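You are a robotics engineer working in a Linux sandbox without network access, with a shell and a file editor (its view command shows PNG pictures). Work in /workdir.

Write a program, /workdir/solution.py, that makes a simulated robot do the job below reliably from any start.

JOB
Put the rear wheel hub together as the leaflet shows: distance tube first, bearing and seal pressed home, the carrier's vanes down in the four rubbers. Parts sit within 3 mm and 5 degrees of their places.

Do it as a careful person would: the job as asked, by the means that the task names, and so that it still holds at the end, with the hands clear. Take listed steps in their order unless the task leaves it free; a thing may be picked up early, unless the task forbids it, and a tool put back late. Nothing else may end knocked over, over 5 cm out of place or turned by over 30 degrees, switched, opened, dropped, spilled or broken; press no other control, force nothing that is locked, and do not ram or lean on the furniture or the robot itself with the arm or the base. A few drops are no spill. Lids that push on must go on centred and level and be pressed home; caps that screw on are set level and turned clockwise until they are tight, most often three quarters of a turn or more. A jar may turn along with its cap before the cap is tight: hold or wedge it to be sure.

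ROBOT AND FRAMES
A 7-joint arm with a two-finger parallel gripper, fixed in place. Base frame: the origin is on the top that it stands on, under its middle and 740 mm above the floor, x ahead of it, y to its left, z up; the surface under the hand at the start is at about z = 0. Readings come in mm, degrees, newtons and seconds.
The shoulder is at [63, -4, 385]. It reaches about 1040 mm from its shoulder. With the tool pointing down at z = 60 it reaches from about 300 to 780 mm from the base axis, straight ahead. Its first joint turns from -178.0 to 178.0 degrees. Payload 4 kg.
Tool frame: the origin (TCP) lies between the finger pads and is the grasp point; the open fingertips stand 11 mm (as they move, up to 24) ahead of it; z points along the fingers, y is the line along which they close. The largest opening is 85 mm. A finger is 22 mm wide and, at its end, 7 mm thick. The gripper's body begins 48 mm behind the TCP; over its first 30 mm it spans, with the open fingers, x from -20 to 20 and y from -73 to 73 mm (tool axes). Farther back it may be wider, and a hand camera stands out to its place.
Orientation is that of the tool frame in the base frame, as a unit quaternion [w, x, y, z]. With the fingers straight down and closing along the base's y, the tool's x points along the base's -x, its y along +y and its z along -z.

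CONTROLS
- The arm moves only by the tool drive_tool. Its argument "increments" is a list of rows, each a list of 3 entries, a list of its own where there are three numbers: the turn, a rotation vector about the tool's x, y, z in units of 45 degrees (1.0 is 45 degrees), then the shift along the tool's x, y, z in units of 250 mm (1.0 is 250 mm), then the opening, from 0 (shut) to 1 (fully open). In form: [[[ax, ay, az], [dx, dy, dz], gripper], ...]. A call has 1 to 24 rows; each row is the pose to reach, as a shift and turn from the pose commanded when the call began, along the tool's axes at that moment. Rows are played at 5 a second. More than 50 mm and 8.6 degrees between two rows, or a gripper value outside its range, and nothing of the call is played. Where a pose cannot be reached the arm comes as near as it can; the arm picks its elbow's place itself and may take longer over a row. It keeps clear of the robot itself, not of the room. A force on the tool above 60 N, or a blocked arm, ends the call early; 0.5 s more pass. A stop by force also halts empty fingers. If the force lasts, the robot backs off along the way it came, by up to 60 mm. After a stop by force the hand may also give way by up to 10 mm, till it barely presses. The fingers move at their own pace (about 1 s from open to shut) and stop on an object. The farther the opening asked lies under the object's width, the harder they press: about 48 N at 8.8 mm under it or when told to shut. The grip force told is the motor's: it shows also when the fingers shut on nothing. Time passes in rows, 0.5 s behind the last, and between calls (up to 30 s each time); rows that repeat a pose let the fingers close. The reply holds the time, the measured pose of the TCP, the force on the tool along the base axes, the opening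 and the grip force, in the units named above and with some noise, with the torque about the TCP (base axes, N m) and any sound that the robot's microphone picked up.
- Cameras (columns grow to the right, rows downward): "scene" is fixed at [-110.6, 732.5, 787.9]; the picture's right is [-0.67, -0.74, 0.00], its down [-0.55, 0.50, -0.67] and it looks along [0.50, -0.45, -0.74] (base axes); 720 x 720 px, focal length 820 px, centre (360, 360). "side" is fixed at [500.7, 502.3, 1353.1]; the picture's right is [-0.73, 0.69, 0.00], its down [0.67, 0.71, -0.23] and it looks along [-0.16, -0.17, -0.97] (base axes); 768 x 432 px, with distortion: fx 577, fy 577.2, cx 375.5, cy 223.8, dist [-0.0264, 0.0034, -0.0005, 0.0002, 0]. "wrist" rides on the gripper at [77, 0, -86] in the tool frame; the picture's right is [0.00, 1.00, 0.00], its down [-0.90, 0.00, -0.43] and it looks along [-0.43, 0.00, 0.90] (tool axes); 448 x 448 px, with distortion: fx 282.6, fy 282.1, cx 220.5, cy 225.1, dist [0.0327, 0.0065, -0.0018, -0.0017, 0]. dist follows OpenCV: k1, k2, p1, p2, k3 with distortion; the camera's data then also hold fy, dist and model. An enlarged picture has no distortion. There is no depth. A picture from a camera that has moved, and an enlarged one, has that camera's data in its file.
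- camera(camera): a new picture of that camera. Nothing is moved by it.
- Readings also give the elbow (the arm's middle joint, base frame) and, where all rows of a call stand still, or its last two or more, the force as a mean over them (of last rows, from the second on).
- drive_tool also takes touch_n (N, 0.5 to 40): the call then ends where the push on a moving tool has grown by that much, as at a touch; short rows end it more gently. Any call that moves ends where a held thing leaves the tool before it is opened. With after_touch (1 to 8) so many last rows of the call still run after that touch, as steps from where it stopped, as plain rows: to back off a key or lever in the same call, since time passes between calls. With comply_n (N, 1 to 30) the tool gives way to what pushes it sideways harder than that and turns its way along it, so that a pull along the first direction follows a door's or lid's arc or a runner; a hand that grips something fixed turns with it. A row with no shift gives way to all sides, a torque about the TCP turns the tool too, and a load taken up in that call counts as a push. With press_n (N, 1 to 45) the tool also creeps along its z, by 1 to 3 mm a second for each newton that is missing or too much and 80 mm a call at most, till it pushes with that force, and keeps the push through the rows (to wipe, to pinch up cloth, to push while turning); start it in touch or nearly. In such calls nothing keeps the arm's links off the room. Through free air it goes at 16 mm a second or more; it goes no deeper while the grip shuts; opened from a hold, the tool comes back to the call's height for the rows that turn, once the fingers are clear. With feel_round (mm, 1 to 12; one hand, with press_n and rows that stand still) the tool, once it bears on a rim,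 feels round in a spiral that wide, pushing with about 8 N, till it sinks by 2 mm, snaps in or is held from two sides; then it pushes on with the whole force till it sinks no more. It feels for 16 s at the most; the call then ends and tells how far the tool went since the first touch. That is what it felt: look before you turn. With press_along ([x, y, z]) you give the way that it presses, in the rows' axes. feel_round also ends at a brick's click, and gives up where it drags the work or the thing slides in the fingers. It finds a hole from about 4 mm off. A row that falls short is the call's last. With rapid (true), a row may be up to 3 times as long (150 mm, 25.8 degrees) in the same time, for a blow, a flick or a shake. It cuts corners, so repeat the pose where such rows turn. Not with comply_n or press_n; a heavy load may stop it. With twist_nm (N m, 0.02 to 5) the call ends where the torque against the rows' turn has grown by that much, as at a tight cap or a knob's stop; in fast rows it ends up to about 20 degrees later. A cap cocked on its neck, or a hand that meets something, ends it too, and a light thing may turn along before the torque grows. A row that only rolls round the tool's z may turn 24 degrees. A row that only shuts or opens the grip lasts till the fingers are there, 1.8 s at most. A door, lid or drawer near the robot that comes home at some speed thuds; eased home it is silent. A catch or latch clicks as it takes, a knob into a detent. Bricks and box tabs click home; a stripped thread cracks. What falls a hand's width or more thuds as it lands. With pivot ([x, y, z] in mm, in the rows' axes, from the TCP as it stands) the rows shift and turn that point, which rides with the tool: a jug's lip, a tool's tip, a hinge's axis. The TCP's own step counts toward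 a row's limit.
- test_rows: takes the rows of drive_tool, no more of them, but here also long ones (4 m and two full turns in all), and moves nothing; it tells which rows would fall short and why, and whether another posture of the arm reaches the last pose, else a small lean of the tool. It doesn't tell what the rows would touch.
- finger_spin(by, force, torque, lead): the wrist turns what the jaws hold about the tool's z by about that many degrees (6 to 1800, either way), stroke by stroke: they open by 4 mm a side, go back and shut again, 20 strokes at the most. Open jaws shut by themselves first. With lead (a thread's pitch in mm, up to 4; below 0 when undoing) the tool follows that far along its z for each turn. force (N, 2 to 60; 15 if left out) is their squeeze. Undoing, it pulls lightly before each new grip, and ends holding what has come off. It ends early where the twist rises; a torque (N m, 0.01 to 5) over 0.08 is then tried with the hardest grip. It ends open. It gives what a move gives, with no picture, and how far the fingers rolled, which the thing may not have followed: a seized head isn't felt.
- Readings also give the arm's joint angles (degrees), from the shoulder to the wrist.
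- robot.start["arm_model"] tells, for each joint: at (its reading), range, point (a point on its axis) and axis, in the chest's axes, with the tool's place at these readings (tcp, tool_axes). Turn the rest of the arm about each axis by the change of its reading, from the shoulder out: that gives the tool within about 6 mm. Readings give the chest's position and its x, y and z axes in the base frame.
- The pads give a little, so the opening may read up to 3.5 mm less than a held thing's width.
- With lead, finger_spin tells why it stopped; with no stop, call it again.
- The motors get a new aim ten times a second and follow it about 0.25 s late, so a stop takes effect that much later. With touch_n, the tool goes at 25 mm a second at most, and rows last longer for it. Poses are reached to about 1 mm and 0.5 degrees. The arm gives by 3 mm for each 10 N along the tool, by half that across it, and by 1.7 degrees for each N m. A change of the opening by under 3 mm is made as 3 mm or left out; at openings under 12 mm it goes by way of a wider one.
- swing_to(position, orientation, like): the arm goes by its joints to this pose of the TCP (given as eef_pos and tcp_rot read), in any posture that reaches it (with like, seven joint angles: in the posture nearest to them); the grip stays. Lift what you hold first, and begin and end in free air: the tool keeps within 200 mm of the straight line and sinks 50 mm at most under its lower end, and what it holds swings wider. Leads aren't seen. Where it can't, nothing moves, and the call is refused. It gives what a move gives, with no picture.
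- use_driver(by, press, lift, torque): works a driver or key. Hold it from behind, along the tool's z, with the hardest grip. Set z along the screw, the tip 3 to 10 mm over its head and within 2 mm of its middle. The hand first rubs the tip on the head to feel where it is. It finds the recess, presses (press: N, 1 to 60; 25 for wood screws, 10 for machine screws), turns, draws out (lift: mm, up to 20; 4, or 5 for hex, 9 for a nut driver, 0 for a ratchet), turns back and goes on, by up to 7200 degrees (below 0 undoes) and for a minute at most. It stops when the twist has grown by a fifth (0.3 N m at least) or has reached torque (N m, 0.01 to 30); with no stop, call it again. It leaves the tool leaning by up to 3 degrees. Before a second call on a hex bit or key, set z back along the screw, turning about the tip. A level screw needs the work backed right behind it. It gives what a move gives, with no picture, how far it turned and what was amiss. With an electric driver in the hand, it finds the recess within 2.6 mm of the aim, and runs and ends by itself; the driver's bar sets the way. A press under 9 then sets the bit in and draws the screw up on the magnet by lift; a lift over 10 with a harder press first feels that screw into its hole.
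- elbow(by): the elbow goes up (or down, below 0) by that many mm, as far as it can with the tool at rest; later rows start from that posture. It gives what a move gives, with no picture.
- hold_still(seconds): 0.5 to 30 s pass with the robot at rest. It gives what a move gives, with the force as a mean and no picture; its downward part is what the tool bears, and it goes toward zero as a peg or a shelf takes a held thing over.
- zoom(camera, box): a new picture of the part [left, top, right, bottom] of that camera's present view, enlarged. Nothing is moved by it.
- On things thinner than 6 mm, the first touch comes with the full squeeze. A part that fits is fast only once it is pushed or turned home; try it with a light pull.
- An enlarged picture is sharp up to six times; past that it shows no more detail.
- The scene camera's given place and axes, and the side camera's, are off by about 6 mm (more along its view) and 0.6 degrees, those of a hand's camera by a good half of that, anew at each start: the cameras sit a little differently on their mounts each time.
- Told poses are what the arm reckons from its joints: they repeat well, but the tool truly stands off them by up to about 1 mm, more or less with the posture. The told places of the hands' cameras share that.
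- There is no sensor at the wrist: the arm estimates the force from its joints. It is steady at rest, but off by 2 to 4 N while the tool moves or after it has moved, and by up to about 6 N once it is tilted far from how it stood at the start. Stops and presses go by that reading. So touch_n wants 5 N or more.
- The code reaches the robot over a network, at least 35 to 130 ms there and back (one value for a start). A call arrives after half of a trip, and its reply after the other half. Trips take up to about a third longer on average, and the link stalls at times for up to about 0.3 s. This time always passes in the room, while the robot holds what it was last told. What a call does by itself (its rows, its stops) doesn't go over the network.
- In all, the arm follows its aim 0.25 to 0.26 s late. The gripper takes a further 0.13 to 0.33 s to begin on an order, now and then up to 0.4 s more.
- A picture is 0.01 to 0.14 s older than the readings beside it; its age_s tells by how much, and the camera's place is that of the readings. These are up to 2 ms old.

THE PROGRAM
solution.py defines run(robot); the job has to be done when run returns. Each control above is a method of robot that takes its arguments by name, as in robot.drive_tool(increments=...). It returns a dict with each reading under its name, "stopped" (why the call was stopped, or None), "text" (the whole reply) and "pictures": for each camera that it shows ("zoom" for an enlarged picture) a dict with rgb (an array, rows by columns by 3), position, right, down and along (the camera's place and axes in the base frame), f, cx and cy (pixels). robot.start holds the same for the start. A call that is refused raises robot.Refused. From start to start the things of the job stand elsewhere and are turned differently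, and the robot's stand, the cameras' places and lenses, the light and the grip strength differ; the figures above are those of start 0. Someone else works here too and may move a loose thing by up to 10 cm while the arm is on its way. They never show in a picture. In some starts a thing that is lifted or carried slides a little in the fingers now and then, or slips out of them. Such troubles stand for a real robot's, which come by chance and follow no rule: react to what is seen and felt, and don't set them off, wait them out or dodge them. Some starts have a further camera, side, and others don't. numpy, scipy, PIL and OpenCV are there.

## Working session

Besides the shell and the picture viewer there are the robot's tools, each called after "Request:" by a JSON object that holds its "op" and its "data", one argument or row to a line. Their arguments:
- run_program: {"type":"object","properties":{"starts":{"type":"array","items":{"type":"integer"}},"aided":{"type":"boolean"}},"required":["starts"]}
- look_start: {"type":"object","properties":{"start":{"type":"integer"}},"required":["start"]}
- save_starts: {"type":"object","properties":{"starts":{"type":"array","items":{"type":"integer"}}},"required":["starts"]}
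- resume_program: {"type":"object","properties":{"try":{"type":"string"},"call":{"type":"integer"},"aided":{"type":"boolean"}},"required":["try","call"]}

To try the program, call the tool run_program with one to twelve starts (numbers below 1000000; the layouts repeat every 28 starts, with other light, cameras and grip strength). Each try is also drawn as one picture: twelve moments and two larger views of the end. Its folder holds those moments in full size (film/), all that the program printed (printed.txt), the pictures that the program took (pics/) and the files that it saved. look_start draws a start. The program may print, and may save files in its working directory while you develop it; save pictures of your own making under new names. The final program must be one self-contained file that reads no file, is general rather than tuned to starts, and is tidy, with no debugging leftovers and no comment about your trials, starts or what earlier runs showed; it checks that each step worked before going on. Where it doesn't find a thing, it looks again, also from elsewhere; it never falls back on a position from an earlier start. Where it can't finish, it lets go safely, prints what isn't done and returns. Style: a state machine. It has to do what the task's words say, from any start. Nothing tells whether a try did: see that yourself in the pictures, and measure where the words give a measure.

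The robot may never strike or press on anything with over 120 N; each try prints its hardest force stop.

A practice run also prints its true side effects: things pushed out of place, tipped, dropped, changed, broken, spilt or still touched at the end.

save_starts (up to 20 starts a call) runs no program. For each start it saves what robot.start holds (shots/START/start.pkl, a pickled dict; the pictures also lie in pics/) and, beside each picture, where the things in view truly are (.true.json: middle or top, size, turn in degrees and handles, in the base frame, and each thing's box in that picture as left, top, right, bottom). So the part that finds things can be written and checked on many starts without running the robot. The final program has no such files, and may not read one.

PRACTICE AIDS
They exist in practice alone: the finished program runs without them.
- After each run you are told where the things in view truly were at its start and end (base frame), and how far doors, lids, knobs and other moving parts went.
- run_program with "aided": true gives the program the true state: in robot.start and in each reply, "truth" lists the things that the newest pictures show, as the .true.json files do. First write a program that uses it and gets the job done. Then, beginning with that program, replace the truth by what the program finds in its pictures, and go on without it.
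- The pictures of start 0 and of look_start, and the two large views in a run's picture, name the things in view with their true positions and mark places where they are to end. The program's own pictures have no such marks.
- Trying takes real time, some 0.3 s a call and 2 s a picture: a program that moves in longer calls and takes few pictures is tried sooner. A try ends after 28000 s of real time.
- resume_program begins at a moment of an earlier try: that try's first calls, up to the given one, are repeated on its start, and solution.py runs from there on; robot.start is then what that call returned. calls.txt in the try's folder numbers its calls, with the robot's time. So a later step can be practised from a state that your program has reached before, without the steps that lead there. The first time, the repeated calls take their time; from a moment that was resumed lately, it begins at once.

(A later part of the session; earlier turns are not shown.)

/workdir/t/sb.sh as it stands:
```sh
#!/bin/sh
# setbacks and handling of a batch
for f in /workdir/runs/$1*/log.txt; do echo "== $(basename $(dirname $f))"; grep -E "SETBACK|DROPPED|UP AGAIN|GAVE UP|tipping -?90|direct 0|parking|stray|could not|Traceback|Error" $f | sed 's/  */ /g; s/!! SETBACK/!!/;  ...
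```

Request:
{"op": "run_program", "data": {
  "starts": [196,198,203,204,205,206,207,208,209,98,103],
  "aided": true
}}

```text
start 196: the program ran to its end; ended at 103 s after 86 calls; force stops 0; side effects: none; picture: runs/053_start196/film.png
truly, at the start (base frame, mm): rear wheel hub middle [299.0, 231.0, 39.0], turned -96.0 degrees; long distance tube middle [144.0, 176.0, 28.0], turned 48.0 degrees; sprocket carrier middle [112.0, 306.0, 27.0], turned 6.0 degrees; gold axle collar middle [577.0, 142.0, 13.0], turned -50.0 degrees; black damper rubber middle [367.0, 379.0, 14.0], turned -15.0 degrees; black damper rubber middle [294.0, 82.0, 14.0], turned 77.0 degrees; black damper rubber middle [492.0, 261.0, 14.0], turned -90.0 degrees; black damper rubber middle [549.0, 347.0, 14.0], turned 28.0 degrees; wheel bearing middle [432.0, 354.0, 6.0], turned 5.0 degrees; brown dust seal middle [259.0, 386.0, 5.0], turned -133.0 degrees; white guide shoe middle [830.0, 246.0, 9.0], turned -90.0 degrees; black flange nut middle [840.0, 155.0, 7.0], turned 180.0 degrees; leaflet middle [360.0, -87.0, 133.0], turned -180.0 degrees; white guide shoe middle [880.0, 246.0, 9.0], turned -90.0 degrees
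truly, at the end (base frame, mm): rear wheel hub middle [233.0, 201.0, 39.0], turned -95.0 degrees; long distance tube middle [144.0, 176.0, 28.0], turned 48.0 degrees; sprocket carrier middle [112.0, 306.0, 27.0], turned 6.0 degrees; gold axle collar middle [577.0, 142.0, 13.0], turned -50.0 degrees; black damper rubber middle [367.0, 379.0, 14.0], turned -15.0 degrees; black damper rubber middle [294.0, 82.0, 14.0], turned 77.0 degrees; black damper rubber middle [492.0, 261.0, 14.0], turned -90.0 degrees; black damper rubber middle [549.0, 347.0, 14.0], turned 28.0 degrees; wheel bearing middle [432.0, 354.0, 6.0], turned 5.0 degrees; brown dust seal middle [259.0, 386.0, 5.0], turned -133.0 degrees; leaflet middle [360.0, -87.0, 133.0], turned -180.0 degrees
Not done: distance tube, bearing, rubber, rubber, rubber, rubber, sprocket carrier, dust seal, collar.
clock 103 calls 86 pics 31 real 100

start 198: the program ran to its end; ended at 922 s after 672 calls; force stops 0; side effects: none; picture: runs/053_start198/film.png
truly, at the start (base frame, mm): rear wheel hub middle [443.0, 166.0, 39.0], turned 165.0 degrees; long distance tube middle [728.0, 206.0, 28.0], turned 126.0 degrees; sprocket carrier middle [627.0, 332.0, 27.0], turned -170.0 degrees; gold axle collar middle [529.0, -44.0, 13.0], turned 54.0 degrees; black damper rubber middle [383.0, -52.0, 14.0], turned -2.0 degrees; black damper rubber middle [296.0, -172.0, 14.0], turned -144.0 degrees; black damper rubber middle [467.0, -86.0, 14.0], turned -42.0 degrees; black damper rubber middle [291.0, 61.0, 14.0], turned 135.0 degrees; wheel bearing middle [618.0, 84.0, 6.0], turned 108.0 degrees; brown dust seal middle [802.0, 257.0, 5.0], turned 47.0 degrees
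truly, at the end (base frame, mm): rear wheel hub middle [413.0, 150.0, 39.0], turned 173.0 degrees; long distance tube middle [414.0, 150.0, 42.0], turned 123.0 degrees; sprocket carrier middle [413.0, 150.0, 93.0], turned 173.0 degrees; gold axle collar middle [413.0, 150.0, 123.0], turned 76.0 degrees; black damper rubber middle [374.0, 155.0, 72.0], turned 173.0 degrees; black damper rubber middle [454.0, 145.0, 72.0], turned -6.0 degrees; black damper rubber middle [408.0, 110.0, 72.0], turned -96.0 degrees; black damper rubber middle [418.0, 190.0, 72.0], turned 83.0 degrees; wheel bearing middle [413.0, 150.0, 76.0], turned 132.0 degrees; brown dust seal middle [413.0, 150.0, 120.0], turned 59.0 degrees; leaflet middle [242.0, 348.0, 133.0], turned 53.0 degrees
The hub is put together.
clock 922 calls 672 pics 157 real 1101

start 203: the program ran to its end; ended at 850 s after 633 calls; force stops 0; side effects: none; picture: runs/053_start203/film.png
truly, at the start (base frame, mm): rear wheel hub middle [460.0, 113.0, 39.0], turned 144.0 degrees; long distance tube middle [586.0, 192.0, 28.0], turned 124.0 degrees; sprocket carrier middle [705.0, 407.0, 27.0], turned 78.0 degrees; gold axle collar middle [499.0, -36.0, 13.0], turned -25.0 degrees; black damper rubber middle [376.0, 211.0, 14.0], turned -56.0 degrees; black damper rubber middle [381.0, -132.0, 14.0], turned 129.0 degrees; black damper rubber middle [585.0, 70.0, 14.0], turned 139.0 degrees; black damper rubber middle [311.0, 7.0, 14.0], turned -49.0 degrees; wheel bearing middle [596.0, 312.0, 6.0], turned 32.0 degrees; brown dust seal middle [504.0, 322.0, 5.0], turned -60.0 degrees; leaflet middle [265.0, 370.0, 133.0], turned 48.0 degrees
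truly, at the end (base frame, mm): rear wheel hub middle [460.0, 113.0, 39.0], turned 144.0 degrees; long distance tube middle [460.0, 114.0, 42.0], turned 116.0 degrees; sprocket carrier middle [460.0, 113.0, 93.0], turned 54.0 degrees; gold axle collar middle [460.0, 113.0, 123.0], turned -15.0 degrees; black damper rubber middle [492.0, 90.0, 72.0], turned -36.0 degrees; black damper rubber middle [428.0, 137.0, 72.0], turned 144.0 degrees; black damper rubber middle [484.0, 146.0, 72.0], turned 54.0 degrees; black damper rubber middle [436.0, 81.0, 72.0], turned -126.0 degrees; wheel bearing middle [460.0, 113.0, 76.0], turned 41.0 degrees; brown dust seal middle [460.0, 113.0, 120.0], turned -81.0 degrees; leaflet middle [265.0, 370.0, 133.0], turned 48.0 degrees
The hub is put together.
clock 850 calls 633 pics 170 real 952

start 204: the program ran to its end; ended at 840 s after 592 calls; force stops 0; side effects: none; picture: runs/053_start204/film.png
truly, at the start (base frame, mm): rear wheel hub middle [509.0, 175.0, 39.0], turned 45.0 degrees; long distance tube middle [486.0, 21.0, 28.0], turned -31.0 degrees; sprocket carrier middle [626.0, 379.0, 27.0], turned -69.0 degrees; gold axle collar middle [585.0, -4.0, 13.0], turned 84.0 degrees; black damper rubber middle [363.0, 135.0, 14.0], turned -124.0 degrees; black damper rubber middle [325.0, -112.0, 14.0], turned -7.0 degrees; black damper rubber middle [401.0, -3.0, 14.0], turned -142.0 degrees; black damper rubber middle [313.0, 60.0, 14.0], turned -33.0 degrees; wheel bearing middle [608.0, 56.0, 6.0], turned 32.0 degrees; brown dust seal middle [677.0, 146.0, 5.0], turned 172.0 degrees; leaflet middle [306.0, 390.0, 133.0], turned 21.0 degrees
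truly, at the end (base frame, mm): rear wheel hub middle [509.0, 175.0, 39.0], turned 45.0 degrees; long distance tube middle [508.0, 175.0, 42.0], turned -21.0 degrees; sprocket carrier middle [510.0, 175.0, 93.0], turned -44.0 degrees; gold axle collar middle [510.0, 175.0, 123.0], turned 98.0 degrees; black damper rubber middle [481.0, 146.0, 72.0], turned -135.0 degrees; black damper rubber middle [481.0, 203.0, 72.0], turned 135.0 degrees; black damper rubber middle [538.0, 147.0, 72.0], turned -44.0 degrees; black damper rubber middle [538.0, 203.0, 72.0], turned 45.0 degrees; wheel bearing middle [509.0, 175.0, 76.0], turned 33.0 degrees; brown dust seal middle [510.0, 175.0, 120.0], turned 165.0 degrees; leaflet middle [306.0, 390.0, 133.0], turned 21.0 degrees
The hub is put together.
clock 840 calls 592 pics 160 real 958

start 205: the program ran to its end; ended at 637 s after 460 calls; force stops 0; side effects: none; picture: runs/053_start205/film.png
truly, at the start (base frame, mm): rear wheel hub middle [448.0, -272.0, 39.0], turned 4.0 degrees; long distance tube middle [538.0, -399.0, 28.0], turned 141.0 degrees; sprocket carrier middle [660.0, -207.0, 27.0], turned 132.0 degrees; gold axle collar middle [165.0, -230.0, 13.0], turned 68.0 degrees; black damper rubber middle [269.0, -149.0, 14.0], turned 63.0 degrees; black damper rubber middle [265.0, -285.0, 14.0], turned 171.0 degrees; black damper rubber middle [174.0, -299.0, 14.0], turned -57.0 degrees; black damper rubber middle [468.0, -135.0, 14.0], turned 63.0 degrees; wheel bearing middle [759.0, -372.0, 6.0], turned -20.0 degrees; brown dust seal middle [657.0, -375.0, 5.0], turned -116.0 degrees; white guide shoe middle [-30.0, -246.0, 9.0], turned 90.0 degrees; white guide shoe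 middle [-80.0, -246.0, 9.0], turned 90.0 degrees; black flange nut middle [-40.0, -155.0, 7.0], turned 0.0 degrees; white guide shoe middle [-130.0, -246.0, 9.0], turned 90.0 degrees
truly, at the end (base frame, mm): rear wheel hub middle [448.0, -272.0, 39.0], turned 4.0 degrees; long distance tube middle [449.0, -272.0, 42.0], turned 152.0 degrees; sprocket carrier middle [449.0, -272.0, 93.0], turned 93.0 degrees; gold axle collar middle [449.0, -272.0, 123.0], turned 89.0 degrees; black damper rubber middle [408.0, -275.0, 72.0], turned -177.0 degrees; black damper rubber middle [451.0, -313.0, 72.0], turned -86.0 degrees; black damper rubber middle [489.0, -270.0, 72.0], turned 3.0 degrees; black damper rubber middle [446.0, -232.0, 72.0], turned 93.0 degrees; wheel bearing middle [448.0, -272.0, 76.0], turned -12.0 degrees; brown dust seal middle [449.0, -272.0, 120.0], turned -100.0 degrees; leaflet middle [454.0, 41.0, 133.0], turned -10.0 degrees
The hub is put together.
clock 637 calls 460 pics 99 real 752

start 206: the program ran to its end; ended at 663 s after 478 calls; force stops 0; side effects: none; picture: runs/053_start206/film.png
truly, at the start (base frame, mm): rear wheel hub middle [427.0, -270.0, 39.0], turned 175.0 degrees; long distance tube middle [328.0, -425.0, 28.0], turned -80.0 degrees; sprocket carrier middle [667.0, -177.0, 27.0], turned -67.0 degrees; gold axle collar middle [609.0, -381.0, 13.0], turned 89.0 degrees; black damper rubber middle [266.0, -350.0, 14.0], turned -165.0 degrees; black damper rubber middle [265.0, -269.0, 14.0], turned -95.0 degrees; black damper rubber middle [205.0, -193.0, 14.0], turned -66.0 degrees; black damper rubber middle [194.0, -37.0, 14.0], turned 83.0 degrees; wheel bearing middle [671.0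, -355.0, 6.0], turned -54.0 degrees; brown dust seal middle [429.0, -398.0, 5.0], turned 17.0 degrees; leaflet middle [469.0, 68.0, 133.0], turned 5.0 degrees
truly, at the end (base frame, mm): rear wheel hub middle [427.0, -270.0, 39.0], turned 175.0 degrees; long distance tube middle [427.0, -270.0, 42.0], turned -53.0 degrees; sprocket carrier middle [427.0, -270.0, 93.0], turned -95.0 degrees; gold axle collar middle [427.0, -270.0, 123.0], turned 85.0 degrees; black damper rubber middle [424.0, -310.0, 72.0], turned -95.0 degrees; black damper rubber middle [467.0, -274.0, 72.0], turned -4.0 degrees; black damper rubber middle [431.0, -230.0, 72.0], turned 85.0 degrees; black damper rubber middle [387.0, -267.0, 72.0], turned 176.0 degrees; wheel bearing middle [427.0, -270.0, 76.0], turned -58.0 degrees; brown dust seal middle [427.0, -270.0, 120.0], turned 58.0 degrees; leaflet middle [469.0, 68.0, 133.0], turned 5.0 degrees
The hub is put together.
clock 663 calls 478 pics 107 real 761

start 207: the program ran to its end; ended at 688 s after 497 calls; force stops 0; side effects: none; picture: runs/053_start207/film.png
truly, at the start (base frame, mm): rear wheel hub middle [418.0, 180.0, 39.0], turned 146.0 degrees; long distance tube middle [726.0, 233.0, 28.0], turned -128.0 degrees; sprocket carrier middle [590.0, 299.0, 27.0], turned 104.0 degrees; gold axle collar middle [559.0, -48.0, 13.0], turned -82.0 degrees; black damper rubber middle [507.0, 33.0, 14.0], turned -58.0 degrees; black damper rubber middle [331.0, -144.0, 14.0], turned 121.0 degrees; black damper rubber middle [370.0, 9.0, 14.0], turned -110.0 degrees; black damper rubber middle [225.0, 15.0, 14.0], turned -45.0 degrees; wheel bearing middle [593.0, 101.0, 6.0], turned 151.0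 degrees; brown dust seal middle [778.0, 315.0, 5.0], turned 66.0 degrees; leaflet middle [263.0, 337.0, 133.0], turned 47.0 degrees
truly, at the end (base frame, mm): rear wheel hub middle [418.0, 180.0, 39.0], turned 146.0 degrees; long distance tube middle [419.0, 181.0, 42.0], turned -121.0 degrees; sprocket carrier middle [418.0, 181.0, 93.0], turned 146.0 degrees; gold axle collar middle [418.0, 181.0, 123.0], turned -56.0 degrees; black damper rubber middle [396.0, 147.0, 72.0], turned -124.0 degrees; black damper rubber middle [385.0, 203.0, 72.0], turned 145.0 degrees; black damper rubber middle [452.0, 158.0, 72.0], turned -34.0 degrees; black damper rubber middle [441.0, 214.0, 72.0], turned 56.0 degrees; wheel bearing middle [418.0, 180.0, 76.0], turned 163.0 degrees; brown dust seal middle [418.0, 181.0, 120.0], turned 59.0 degrees; leaflet middle [263.0, 337.0, 133.0], turned 47.0 degrees
The hub is put together.
clock 688 calls 497 pics 107 real 799

start 208: the program ran to its end; ended at 697 s after 522 calls; force stops 0; side effects: none; picture: runs/053_start208/film.png
truly, at the start (base frame, mm): rear wheel hub middle [251.0, 407.0, 39.0], turned 19.0 degrees; long distance tube middle [412.0, 611.0, 28.0], turned -58.0 degrees; sprocket carrier middle [199.0, 700.0, 27.0], turned -105.0 degrees; gold axle collar middle [247.0, 137.0, 13.0], turned 37.0 degrees; black damper rubber middle [114.0, 387.0, 14.0], turned 6.0 degrees; black damper rubber middle [280.0, 228.0, 14.0], turned 67.0 degrees; black damper rubber middle [383.0, 194.0, 14.0], turned -13.0 degrees; black damper rubber middle [391.0, 349.0, 14.0], turned -7.0 degrees; wheel bearing middle [345.0, 582.0, 6.0], turned -178.0 degrees; brown dust seal middle [351.0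, 648.0, 5.0], turned 179.0 degrees; leaflet middle [-89.0, 462.0, 133.0], turned 100.0 degrees
truly, at the end (base frame, mm): rear wheel hub middle [251.0, 407.0, 39.0], turned 19.0 degrees; long distance tube middle [251.0, 407.0, 42.0], turned -59.0 degrees; sprocket carrier middle [251.0, 407.0, 93.0], turned -161.0 degrees; gold axle collar middle [251.0, 407.0, 123.0], turned 71.0 degrees; black damper rubber middle [289.0, 421.0, 72.0], turned 20.0 degrees; black damper rubber middle [213.0, 394.0, 72.0], turned -161.0 degrees; black damper rubber middle [264.0, 369.0, 72.0], turned -70.0 degrees; black damper rubber middle [238.0, 445.0, 72.0], turned 110.0 degrees; wheel bearing middle [251.0, 407.0, 76.0], turned -169.0 degrees; brown dust seal middle [251.0, 407.0, 120.0], turned -147.0 degrees; leaflet middle [-89.0, 462.0, 133.0], turned 100.0 degrees
The hub is put together.
clock 697 calls 522 pics 131 real 840

start 209: the program ran to its end; ended at 597 s after 442 calls; force stops 0; side effects: none; picture: runs/053_start209/film.png
truly, at the start (base frame, mm): rear wheel hub middle [456.0, -236.0, 39.0], turned 156.0 degrees; long distance tube middle [676.0, -399.0, 28.0], turned 28.0 degrees; sprocket carrier middle [670.0, -229.0, 27.0], turned 166.0 degrees; gold axle collar middle [191.0, -124.0, 13.0], turned 108.0 degrees; black damper rubber middle [112.0, -227.0, 14.0], turned -125.0 degrees; black damper rubber middle [209.0, -256.0, 14.0], turned 77.0 degrees; black damper rubber middle [297.0, -286.0, 14.0], turned 7.0 degrees; black damper rubber middle [290.0, -116.0, 14.0], turned -106.0 degrees; wheel bearing middle [342.0, -383.0, 6.0], turned -139.0 degrees; brown dust seal middle [514.0, -412.0, 5.0], turned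 180.0 degrees; white guide shoe middle [-30.0, -246.0, 9.0], turned 90.0 degrees
truly, at the end (base frame, mm): rear wheel hub middle [457.0, -236.0, 39.0], turned 156.0 degrees; long distance tube middle [457.0, -236.0, 42.0], turned 31.0 degrees; sprocket carrier middle [457.0, -236.0, 93.0], turned 156.0 degrees; gold axle collar middle [457.0, -236.0, 123.0], turned 130.0 degrees; black damper rubber middle [420.0, -220.0, 72.0], turned 156.0 degrees; black damper rubber middle [474.0, -200.0, 72.0], turned 66.0 degrees; black damper rubber middle [494.0, -253.0, 72.0], turned -25.0 degrees; black damper rubber middle [441.0, -273.0, 72.0], turned -114.0 degrees; wheel bearing middle [457.0, -236.0, 76.0], turned -105.0 degrees; brown dust seal middle [457.0, -236.0, 120.0], turned -166.0 degrees; leaflet middle [438.0, 32.0, 133.0], turned -3.0 degrees
The hub is put together.
clock 597 calls 442 pics 99 real 718

start 98: the program ran to its end; ended at 750 s after 523 calls; force stops 0; side effects: none; picture: runs/053_start98/film.png
truly, at the start (base frame, mm): rear wheel hub middle [402.0, -166.0, 39.0], turned 172.0 degrees; long distance tube middle [548.0, -184.0, 28.0], turned 69.0 degrees; sprocket carrier middle [223.0, -173.0, 27.0], turned -176.0 degrees; gold axle collar middle [621.0, -19.0, 13.0], turned -155.0 degrees; black damper rubber middle [540.0, 24.0, 14.0], turned -105.0 degrees; black damper rubber middle [699.0, 22.0, 14.0], turned -92.0 degrees; black damper rubber middle [700.0, -161.0, 14.0], turned 115.0 degrees; black damper rubber middle [568.0, -116.0, 14.0], turned -132.0 degrees; wheel bearing middle [354.0, 38.0, 6.0], turned -10.0 degrees; brown dust seal middle [248.0, 34.0, 5.0], turned -15.0 degrees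; leaflet middle [412.0, -437.0, 133.0], turned -178.0 degrees
truly, at the end (base frame, mm): rear wheel hub middle [402.0, -166.0, 39.0], turned 172.0 degrees; long distance tube middle [402.0, -166.0, 42.0], turned 49.0 degrees; sprocket carrier middle [403.0, -165.0, 93.0], turned 172.0 degrees; gold axle collar middle [402.0, -165.0, 123.0], turned -179.0 degrees; black damper rubber middle [363.0, -160.0, 72.0], turned 172.0 degrees; black damper rubber middle [443.0, -171.0, 72.0], turned -9.0 degrees; black damper rubber middle [409.0, -126.0, 72.0], turned 82.0 degrees; black damper rubber middle [397.0, -206.0, 72.0], turned -97.0 degrees; wheel bearing middle [402.0, -166.0, 76.0], turned -31.0 degrees; brown dust seal middle [403.0, -165.0, 120.0], turned -48.0 degrees; leaflet middle [412.0, -437.0, 133.0], turned -178.0 degrees
The hub is put together.
clock 750 calls 523 pics 121 real 864

start 103: the program ran to its end; ended at 1050 s after 733 calls; force stops 0; side effects: none; picture: runs/053_start103/film.png
truly, at the start (base frame, mm): rear wheel hub middle [159.0, 407.0, 39.0], turned 89.0 degrees; long distance tube middle [274.0, 326.0, 28.0], turned 178.0 degrees; sprocket carrier middle [159.0, 585.0, 27.0], turned -178.0 degrees; gold axle collar middle [349.0, 405.0, 13.0], turned 38.0 degrees; black damper rubber middle [293.0, 238.0, 14.0], turned -42.0 degrees; black damper rubber middle [193.0, 24.0, 14.0], turned 94.0 degrees; black damper rubber middle [119.0, 238.0, 14.0], turned 88.0 degrees; black damper rubber middle [183.0, 159.0, 14.0], turned -121.0 degrees; wheel bearing middle [289.0, 544.0, 6.0], turned -91.0 degrees; brown dust seal middle [196.0, 765.0, 5.0], turned -80.0 degrees; leaflet middle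 [-83.0, 485.0, 133.0], turned 104.0 degrees
truly, at the end (base frame, mm): rear wheel hub middle [159.0, 407.0, 39.0], turned 89.0 degrees; long distance tube middle [159.0, 407.0, 42.0], turned -157.0 degrees; sprocket carrier middle [159.0, 408.0, 93.0], turned 179.0 degrees; gold axle collar middle [159.0, 408.0, 123.0], turned 52.0 degrees; black damper rubber middle [199.0, 407.0, 72.0], turned -1.0 degrees; black damper rubber middle [160.0, 448.0, 72.0], turned 88.0 degrees; black damper rubber middle [119.0, 409.0, 72.0], turned 179.0 degrees; black damper rubber middle [158.0, 367.0, 72.0], turned -90.0 degrees; wheel bearing middle [159.0, 407.0, 76.0], turned -21.0 degrees; brown dust seal middle [159.0, 408.0, 120.0], turned -77.0 degrees; leaflet middle [-83.0, 485.0, 133.0], turned 104.0 degrees
The hub is put together.
clock 1050 calls 733 pics 189 real 1099
```

```bash
cd /workdir && cat runs/053_start196/log.txt | head -100; ls runs/053_start196; t/sb.sh 053
```

```text
   0.0 FIND_HUB distance tube call 2
   5.0    travel [349.  266.1 300. ] y42.7 l5.0 q [ 43  15   1 110   0  50   1]
   5.0 CALIBRATE distance tube call 5
   7.9    travel [302.7 227.5 200.1] y43.1 l0.3 q [ 45  22   2 125  -1  33   1]
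  10.4    travel [302.6 226.9 125. ] y43.1 l0.3 q [ 44  34   1 128  -2  18   2]
  15.8    travel [302.6 227.2 124.9] y133.1 l0.0 q [ 36  35 -10 128  17  19  73]
  15.8 !! SETBACK the hub is not where it was
  15.8 RECOVER distance tube call 13
  17.9    grip (85.0,) w 85.2 f 0 
  19.1    grip (91.2,) w 85.2 f 0 
  21.8 FIND_HUB distance tube call 16
  25.2    travel [294.3 255.1 300. ] y47.5 l0.3 q [ 40  13  -9 113   2  54  -2]
  25.2 CALIBRATE distance tube call 19
  28.3    travel [236.4 197.7 199.7] y48.2 l0.3 q [ 43  17  -6 136   3  28  -4]
  28.3 !! SETBACK the views of the hub do not agree
  28.3 RECOVER distance tube call 22
  30.3    grip (85.0,) w 85.2 f 0 
  31.6    grip (91.2,) w 85.2 f 0 
  33.6 FIND_HUB distance tube call 25
  35.4    travel [294.2 253.4 300. ] y47.1 l0.3 q [ 41  13  -7 113   2  54  -2]
  35.4 CALIBRATE distance tube call 28
  38.5    travel [236.2 197.3 200.3] y48.2 l0.3 q [ 41  17  -8 136   4  28  -5]
  38.5 !! SETBACK the views of the hub do not agree
  38.5 RECOVER distance tube call 31
  40.4    grip (85.0,) w 85.2 f 0 
  41.7    grip (91.2,) w 85.2 f 0 
  43.9 FIND_HUB distance tube call 34
  45.7    travel [294.2 255.1 300. ] y47.5 l0.2 q [ 40  13  -9 113   2  54  -2]
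  45.7 CALIBRATE distance tube call 37
  48.8    travel [236.5 197.1 199.6] y48.1 l0.3 q [ 42  17  -7 136   4  28  -4]
  48.8 !! SETBACK the views of the hub do not agree
  48.8 RECOVER distance tube call 40
  50.8    grip (85.0,) w 85.2 f 0 
  52.0    grip (91.2,) w 85.2 f 0 
  54.1 FIND_HUB distance tube call 43
  55.9    travel [294.7 253.2 299.9] y47.5 l0.2 q [ 40  13  -8 113   2  54  -2]
  55.9 CALIBRATE distance tube call 46
  59.0    travel [236.9 197.7 200.5] y48.2 l0.3 q [ 41  17  -8 135   5  28  -5]
  59.0 !! SETBACK the views of the hub do not agree
  59.0 RECOVER distance tube call 49
  61.0    grip (85.0,) w 85.2 f 0 
  62.2    grip (91.2,) w 85.2 f 0 
  64.3 FIND_HUB distance tube call 52
  66.1    travel [294.  255.3 299.6] y47.5 l0.3 q [ 39  13 -10 113   2  54  -2]
  66.1 CALIBRATE distance tube call 55
  69.2    travel [236.6 199.4 200.2] y48.7 l0.3 q [ 40  17 -10 135   6  28  -6]
  69.2 !! SETBACK the views of the hub do not agree
  69.2 RECOVER distance tube call 58
  71.2    grip (85.0,) w 85.2 f 0 
  72.5    grip (91.2,) w 85.2 f 0 
  74.5 FIND_HUB distance tube call 61
  76.3    travel [294.7 253.5 299.7] y47.3 l0.2 q [ 40  13  -8 113   2  54  -2]
  76.3 CALIBRATE distance tube call 64
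  79.4    travel [236.6 197.8 200.3] y48.2 l0.3 q [ 41  17  -8 136   5  28  -5]
  79.4 !! SETBACK the views of the hub do not agree
  79.4 RECOVER distance tube call 67
  81.4    grip (85.0,) w 85.2 f 0 
  82.7    grip (91.2,) w 85.2 f 0 
  84.7 FIND_HUB distance tube call 70
  86.5    travel [294.6 253.9 300.2] y47.2 l0.4 q [ 39  13 -10 113   2  54  -2]
  86.5 CALIBRATE distance tube call 73
  89.6    travel [237.2 197.9 199.7] y48.3 l0.3 q [ 40  17 -10 136   6  28  -6]
  89.6 !! SETBACK the views of the hub do not agree
  89.6 RECOVER distance tube call 76
  91.6    grip (85.0,) w 85.2 f 0 
  92.8    grip (91.2,) w 85.2 f 0 
  94.9 FIND_HUB distance tube call 79
  96.7    travel [295.  255.6 300. ] y47.6 l0.3 q [ 38  14 -11 113   3  54  -3]
  96.7 CALIBRATE distance tube call 82
  99.8    travel [237.1 197.3 200.7] y48.2 l0.3 q [ 41  17  -8 136   4  28  -4]
  99.8 !! SETBACK the views of the hub do not agree
  99.8 GIVE_UP distance tube call 85
  99.8 WITHDRAW distance tube call 85
calls.txt
film
film.png
log.txt
pics
printed.txt
solution.py
views.pkl
== 053_start103
 129.1 !! it is not in the fingers
 135.7 stray (array([154.5, 362. , 78. ]), np.float64(85.63626883487909), 11.426825523376465) f023 [('bearing', array([100.3, 107.
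 227.9 grasp yaw 329 pitch 35 tipping 0 w 25 direct 0 t0.0 gaps 37 -15 solid 38
 241.0 parking [308.6 507.2 14. ] up [ 0. -0. 1.] of 29 strain 0.2 t0.0 gaps 34 18 solid 59
 266.9 !! it is not in the fingers
 277.1 stray (array([153.5, 362.5, 78. ]), np.float64(84.69739296420587), 11.70256519317627) f036 [('rubber', array([ 134.4, -169.
 305.4 grasp yaw 448 pitch 5 tipping 0 w 73 direct 0 t0.0 gaps 44 20 solid 4
 310.6 parking [308.6 507.2 14. ] up [0. 0. 1.] of 28 strain 0.0 t0.0 gaps 32 23 solid 59
 329.2 !! it is not in the fingers
 337.1 stray None f045 [('rubber', array([ 134.4, -169.1, 14. ]), 0), ('rubber', array([ 34.4, -383.1, 14. ]), 0), ('rubber', arra
 355.2 !! it is no longer where it was
 363.2 stray None f052 [('rubber', array([121.4, -78.7, 14. ]), 0), ('rubber', array([ 34.4, -383.7, 14. ]), 0), ('rubber', array(
 441.1 grasp yaw 447 pitch 0 tipping 0 w 73 direct 0 t0.0 gaps 21 21 solid 19
 446.1 parking [308.6 257.6 14. ] up [0. 0. 1.] of 42 strain 0.0 t0.0 gaps 99 99 solid 66
 566.1 grasp yaw 4 pitch 35 tipping 0 w 25 direct 0 t0.0 gaps 25 53 solid 58
 575.4 parking [308.8 282.1 14. ] up [-0. -0. 1.] of 43 strain 0.0 t0.1 gaps 36 15 solid 68
 709.4 grasp yaw 211 pitch -53 tipping 90 w 73 direct 0 t0.0 gaps 14 20 solid 1
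 722.9 parking [308.6 257. 14. ] up [-0. -0. 1.] of 40 strain 0.0 t0.1 gaps 53 26 solid 81
 902.4 grasp yaw 75 pitch -16 tipping 0 w 21 direct 0 t0.0 gaps 99 80 solid 171
 907.1 parking [183.4 658. 4.5] up [-0. 0. 1.] of 102 strain 0.0 t0.2 gaps 99 99 solid 74
== 053_start196
 15.8 !! the hub is not where it was
 28.3 !! the views of the hub do not agree
 38.5 !! the views of the hub do not agree
 48.8 !! the views of the hub do not agree
 59.0 !! the views of the hub do not agree
 69.2 !! the views of the hub do not agree
 79.4 !! the views of the hub do not agree
 89.6 !! the views of the hub do not agree
 99.8 !! the views of the hub do not agree
== 053_start198
 73.1 !! it is not in the fingers
 82.1 stray None f014 [('tube', array([285.4, 40. , 28. ]), 0)]
 441.0 !! it does not go into its seat
 453.6 !! the hub is not where it was
 772.8 grasp yaw 15 pitch -16 tipping 0 w 21 direct 0 t0.0 gaps 99 61 solid 210
 777.4 parking [687.5 224.3 4.5] up [ 0. -0. 1.] of 151 strain 0.0 t0.3 gaps 99 99 solid 108
== 053_start203
 170.6 !! it is not in the fingers
 177.8 stray None f029 [('rubber', array([-83.9, 98.5, 14. ]), 0), ('rubber', array([ -78.9, -244.5, 14. ]), 0), ('rubber', array(
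 321.2 grasp yaw 304 pitch 0 tipping 0 w 73 direct 0 t0.0 gaps 60 28 solid 21
 325.0 parking [ 385. -112.2 14. ] up [0. 0. 1.] of 42 strain 0.0 t0.0 gaps 70 52 solid 92
 349.5 !! it is not in the fingers
 358.2 stray None f057 [('rubber', array([ -71.1, -170.9, 15. ]), 90), ('rubber', array([-32.1, 24.1, 72. ]), 0), ('rubber', array
 455.8 grasp yaw 313 pitch 0 tipping 0 w 28 direct 0 t0.0 gaps 64 99 solid 48
 462.9 parking [ 384.8 -137.3 15.4] up [ 0.3 0.9 -0. ] of 43 strain 0.0 t0.1 gaps 99 94 solid 126
 510.6 grasp yaw 70 pitch 37 tipping -90 w 73 direct 0 t0.0 gaps 34 87 solid 21
 514.4 parking [559.9 263.1 14. ] up [ 0. -0. 1.] of 37 strain 0.1 t0.1 gaps 11 29 solid 2
 649.3 !! it is not in the fingers
 658.1 stray None f095 [('carrier', array([232.8, 283.3, 27. ]), 0)]
== 053_start204
 110.1 !! it is no longer where it was
 258.8 !! it is not in the fingers
 266.2 stray None f040 [('rubber', array([-146.8, -40.2, 14. ]), 0), ('rubber', array([-184.8, -287.2, 14. ]), 0), ('rubber', arra
 415.1 grasp yaw 67 pitch 37 tipping -90 w 73 direct 0 t0.0 gaps 18 -17 solid 52
 423.8 parking [309.6 -50. 15.4] up [ 0.2 -1. -0. ] of 74 strain 7.1 t0.2 gaps 99 40 solid 96
 497.7 grasp yaw -80 pitch 37 tipping -90 w 73 direct 0 t0.0 gaps 99 90 solid 116
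 508.3 parking [609.6 75.1 14. ] up [-0. 0. 1.] of 74 strain 1.9 t0.2 gaps 25 14 solid 40
 535.9 !! it is not in the fingers
 542.7 stray None f073 [('rubber', array([-28.8, -29.1, 72. ]), 0), ('rubber', array([-28.8, 27.9, 72. ]), 0), ('rubber', array([ 
 648.7 !! it is not in the fingers
 656.5 stray None f089 [('carrier', array([113.5, 210.1, 27. ]), 0)]
== 053_start205
 116.7 grasp yaw 315 pitch -16 tipping 0 w 37 direct 0 t0.0 gaps 72 32 solid 152
 120.7 parking [ 572.9 -396.8 6. ] up [ 0. -0. 1.] of 61 strain 0.0 t0.0 gaps 49 80 solid 25
== 053_start206
 216.3 grasp yaw 294 pitch 16 tipping 0 w 73 direct 0 t0.0 gaps 54 21 solid 46
 221.8 parking [ 326.6 -420.1 14. ] up [ 0. -0. 1.] of 45 strain 0.0 t0.0 gaps 46 12 solid 44
 330.6 grasp yaw 533 pitch -28 tipping 0 w 25 direct 0 t0.0 gaps 29 -19 solid 34
 336.4 parking [ 326.3 -420.2 14. ] up [-0. -0. 1.] of 49 strain 0.0 t0.0 gaps 70 91 solid 31
== 053_start207
 354.9 grasp yaw 405 pitch 28 tipping 0 w 25 direct 0 t0.0 gaps 63 40 solid 28
 360.5 parking [393. -20.4 14. ] up [-0. 0. 1.] of 96 strain 0.0 t0.2 gaps 64 26 solid 67
 529.6 grasp yaw 30 pitch -16 tipping 0 w 21 direct 0 t0.1 gaps 99 76 solid 192
 533.9 parking [692.5 229.8 4.5] up [ 0. -0. 1.] of 156 strain 0.0 t0.3 gaps 99 99 solid 101
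== 053_start208
 122.6 !! it is not in the fingers
 130.1 stray None f022 [('bearing', array([ 95.2, 177.1, 6. ]), 0)]
 408.8 !! it is not in the fingers
 417.4 stray None f056 [('rubber', array([39.3, 16. , 72. ]), 0), ('rubber', array([ 27.3, -180. , 14. ]), 0), ('rubber', array([ 
== 053_start209
 328.8 grasp yaw 325 pitch 16 tipping 0 w 25 direct 0 t0.0 gaps 85 30 solid 50
 335.3 parking [ 282.2 -336.3 14. ] up [ 0. -0. 1.] of 68 strain 0.0 t0.1 gaps 83 24 solid 69
== 053_start98
 238.9 !! it is not in the fingers
 246.3 stray (array([ 373.6, -211. , 78. ]), np.float64(55.83466616024799), 32.297576904296875) f035 [('rubber', array([138.7, 186
 544.5 grasp yaw 15 pitch 22 tipping 0 w 21 direct 0 t0.0 gaps 70 56 solid 98
 550.1 parking [452.3 9.6 4.5] up [0. 0. 1.] of 100 strain 0.0 t0.2 gaps 32 14 solid 53
 561.6 !! it is no longer where it was
 580.5 grasp yaw 0 pitch 22 tipping 0 w 21 direct 0 t0.0 gaps 99 99 solid 23
 586.9 parking [402.2 9.5 4.5] up [0. 0. 1.] of 84 strain 0.0 t0.1 gaps 37 20 solid 41
```

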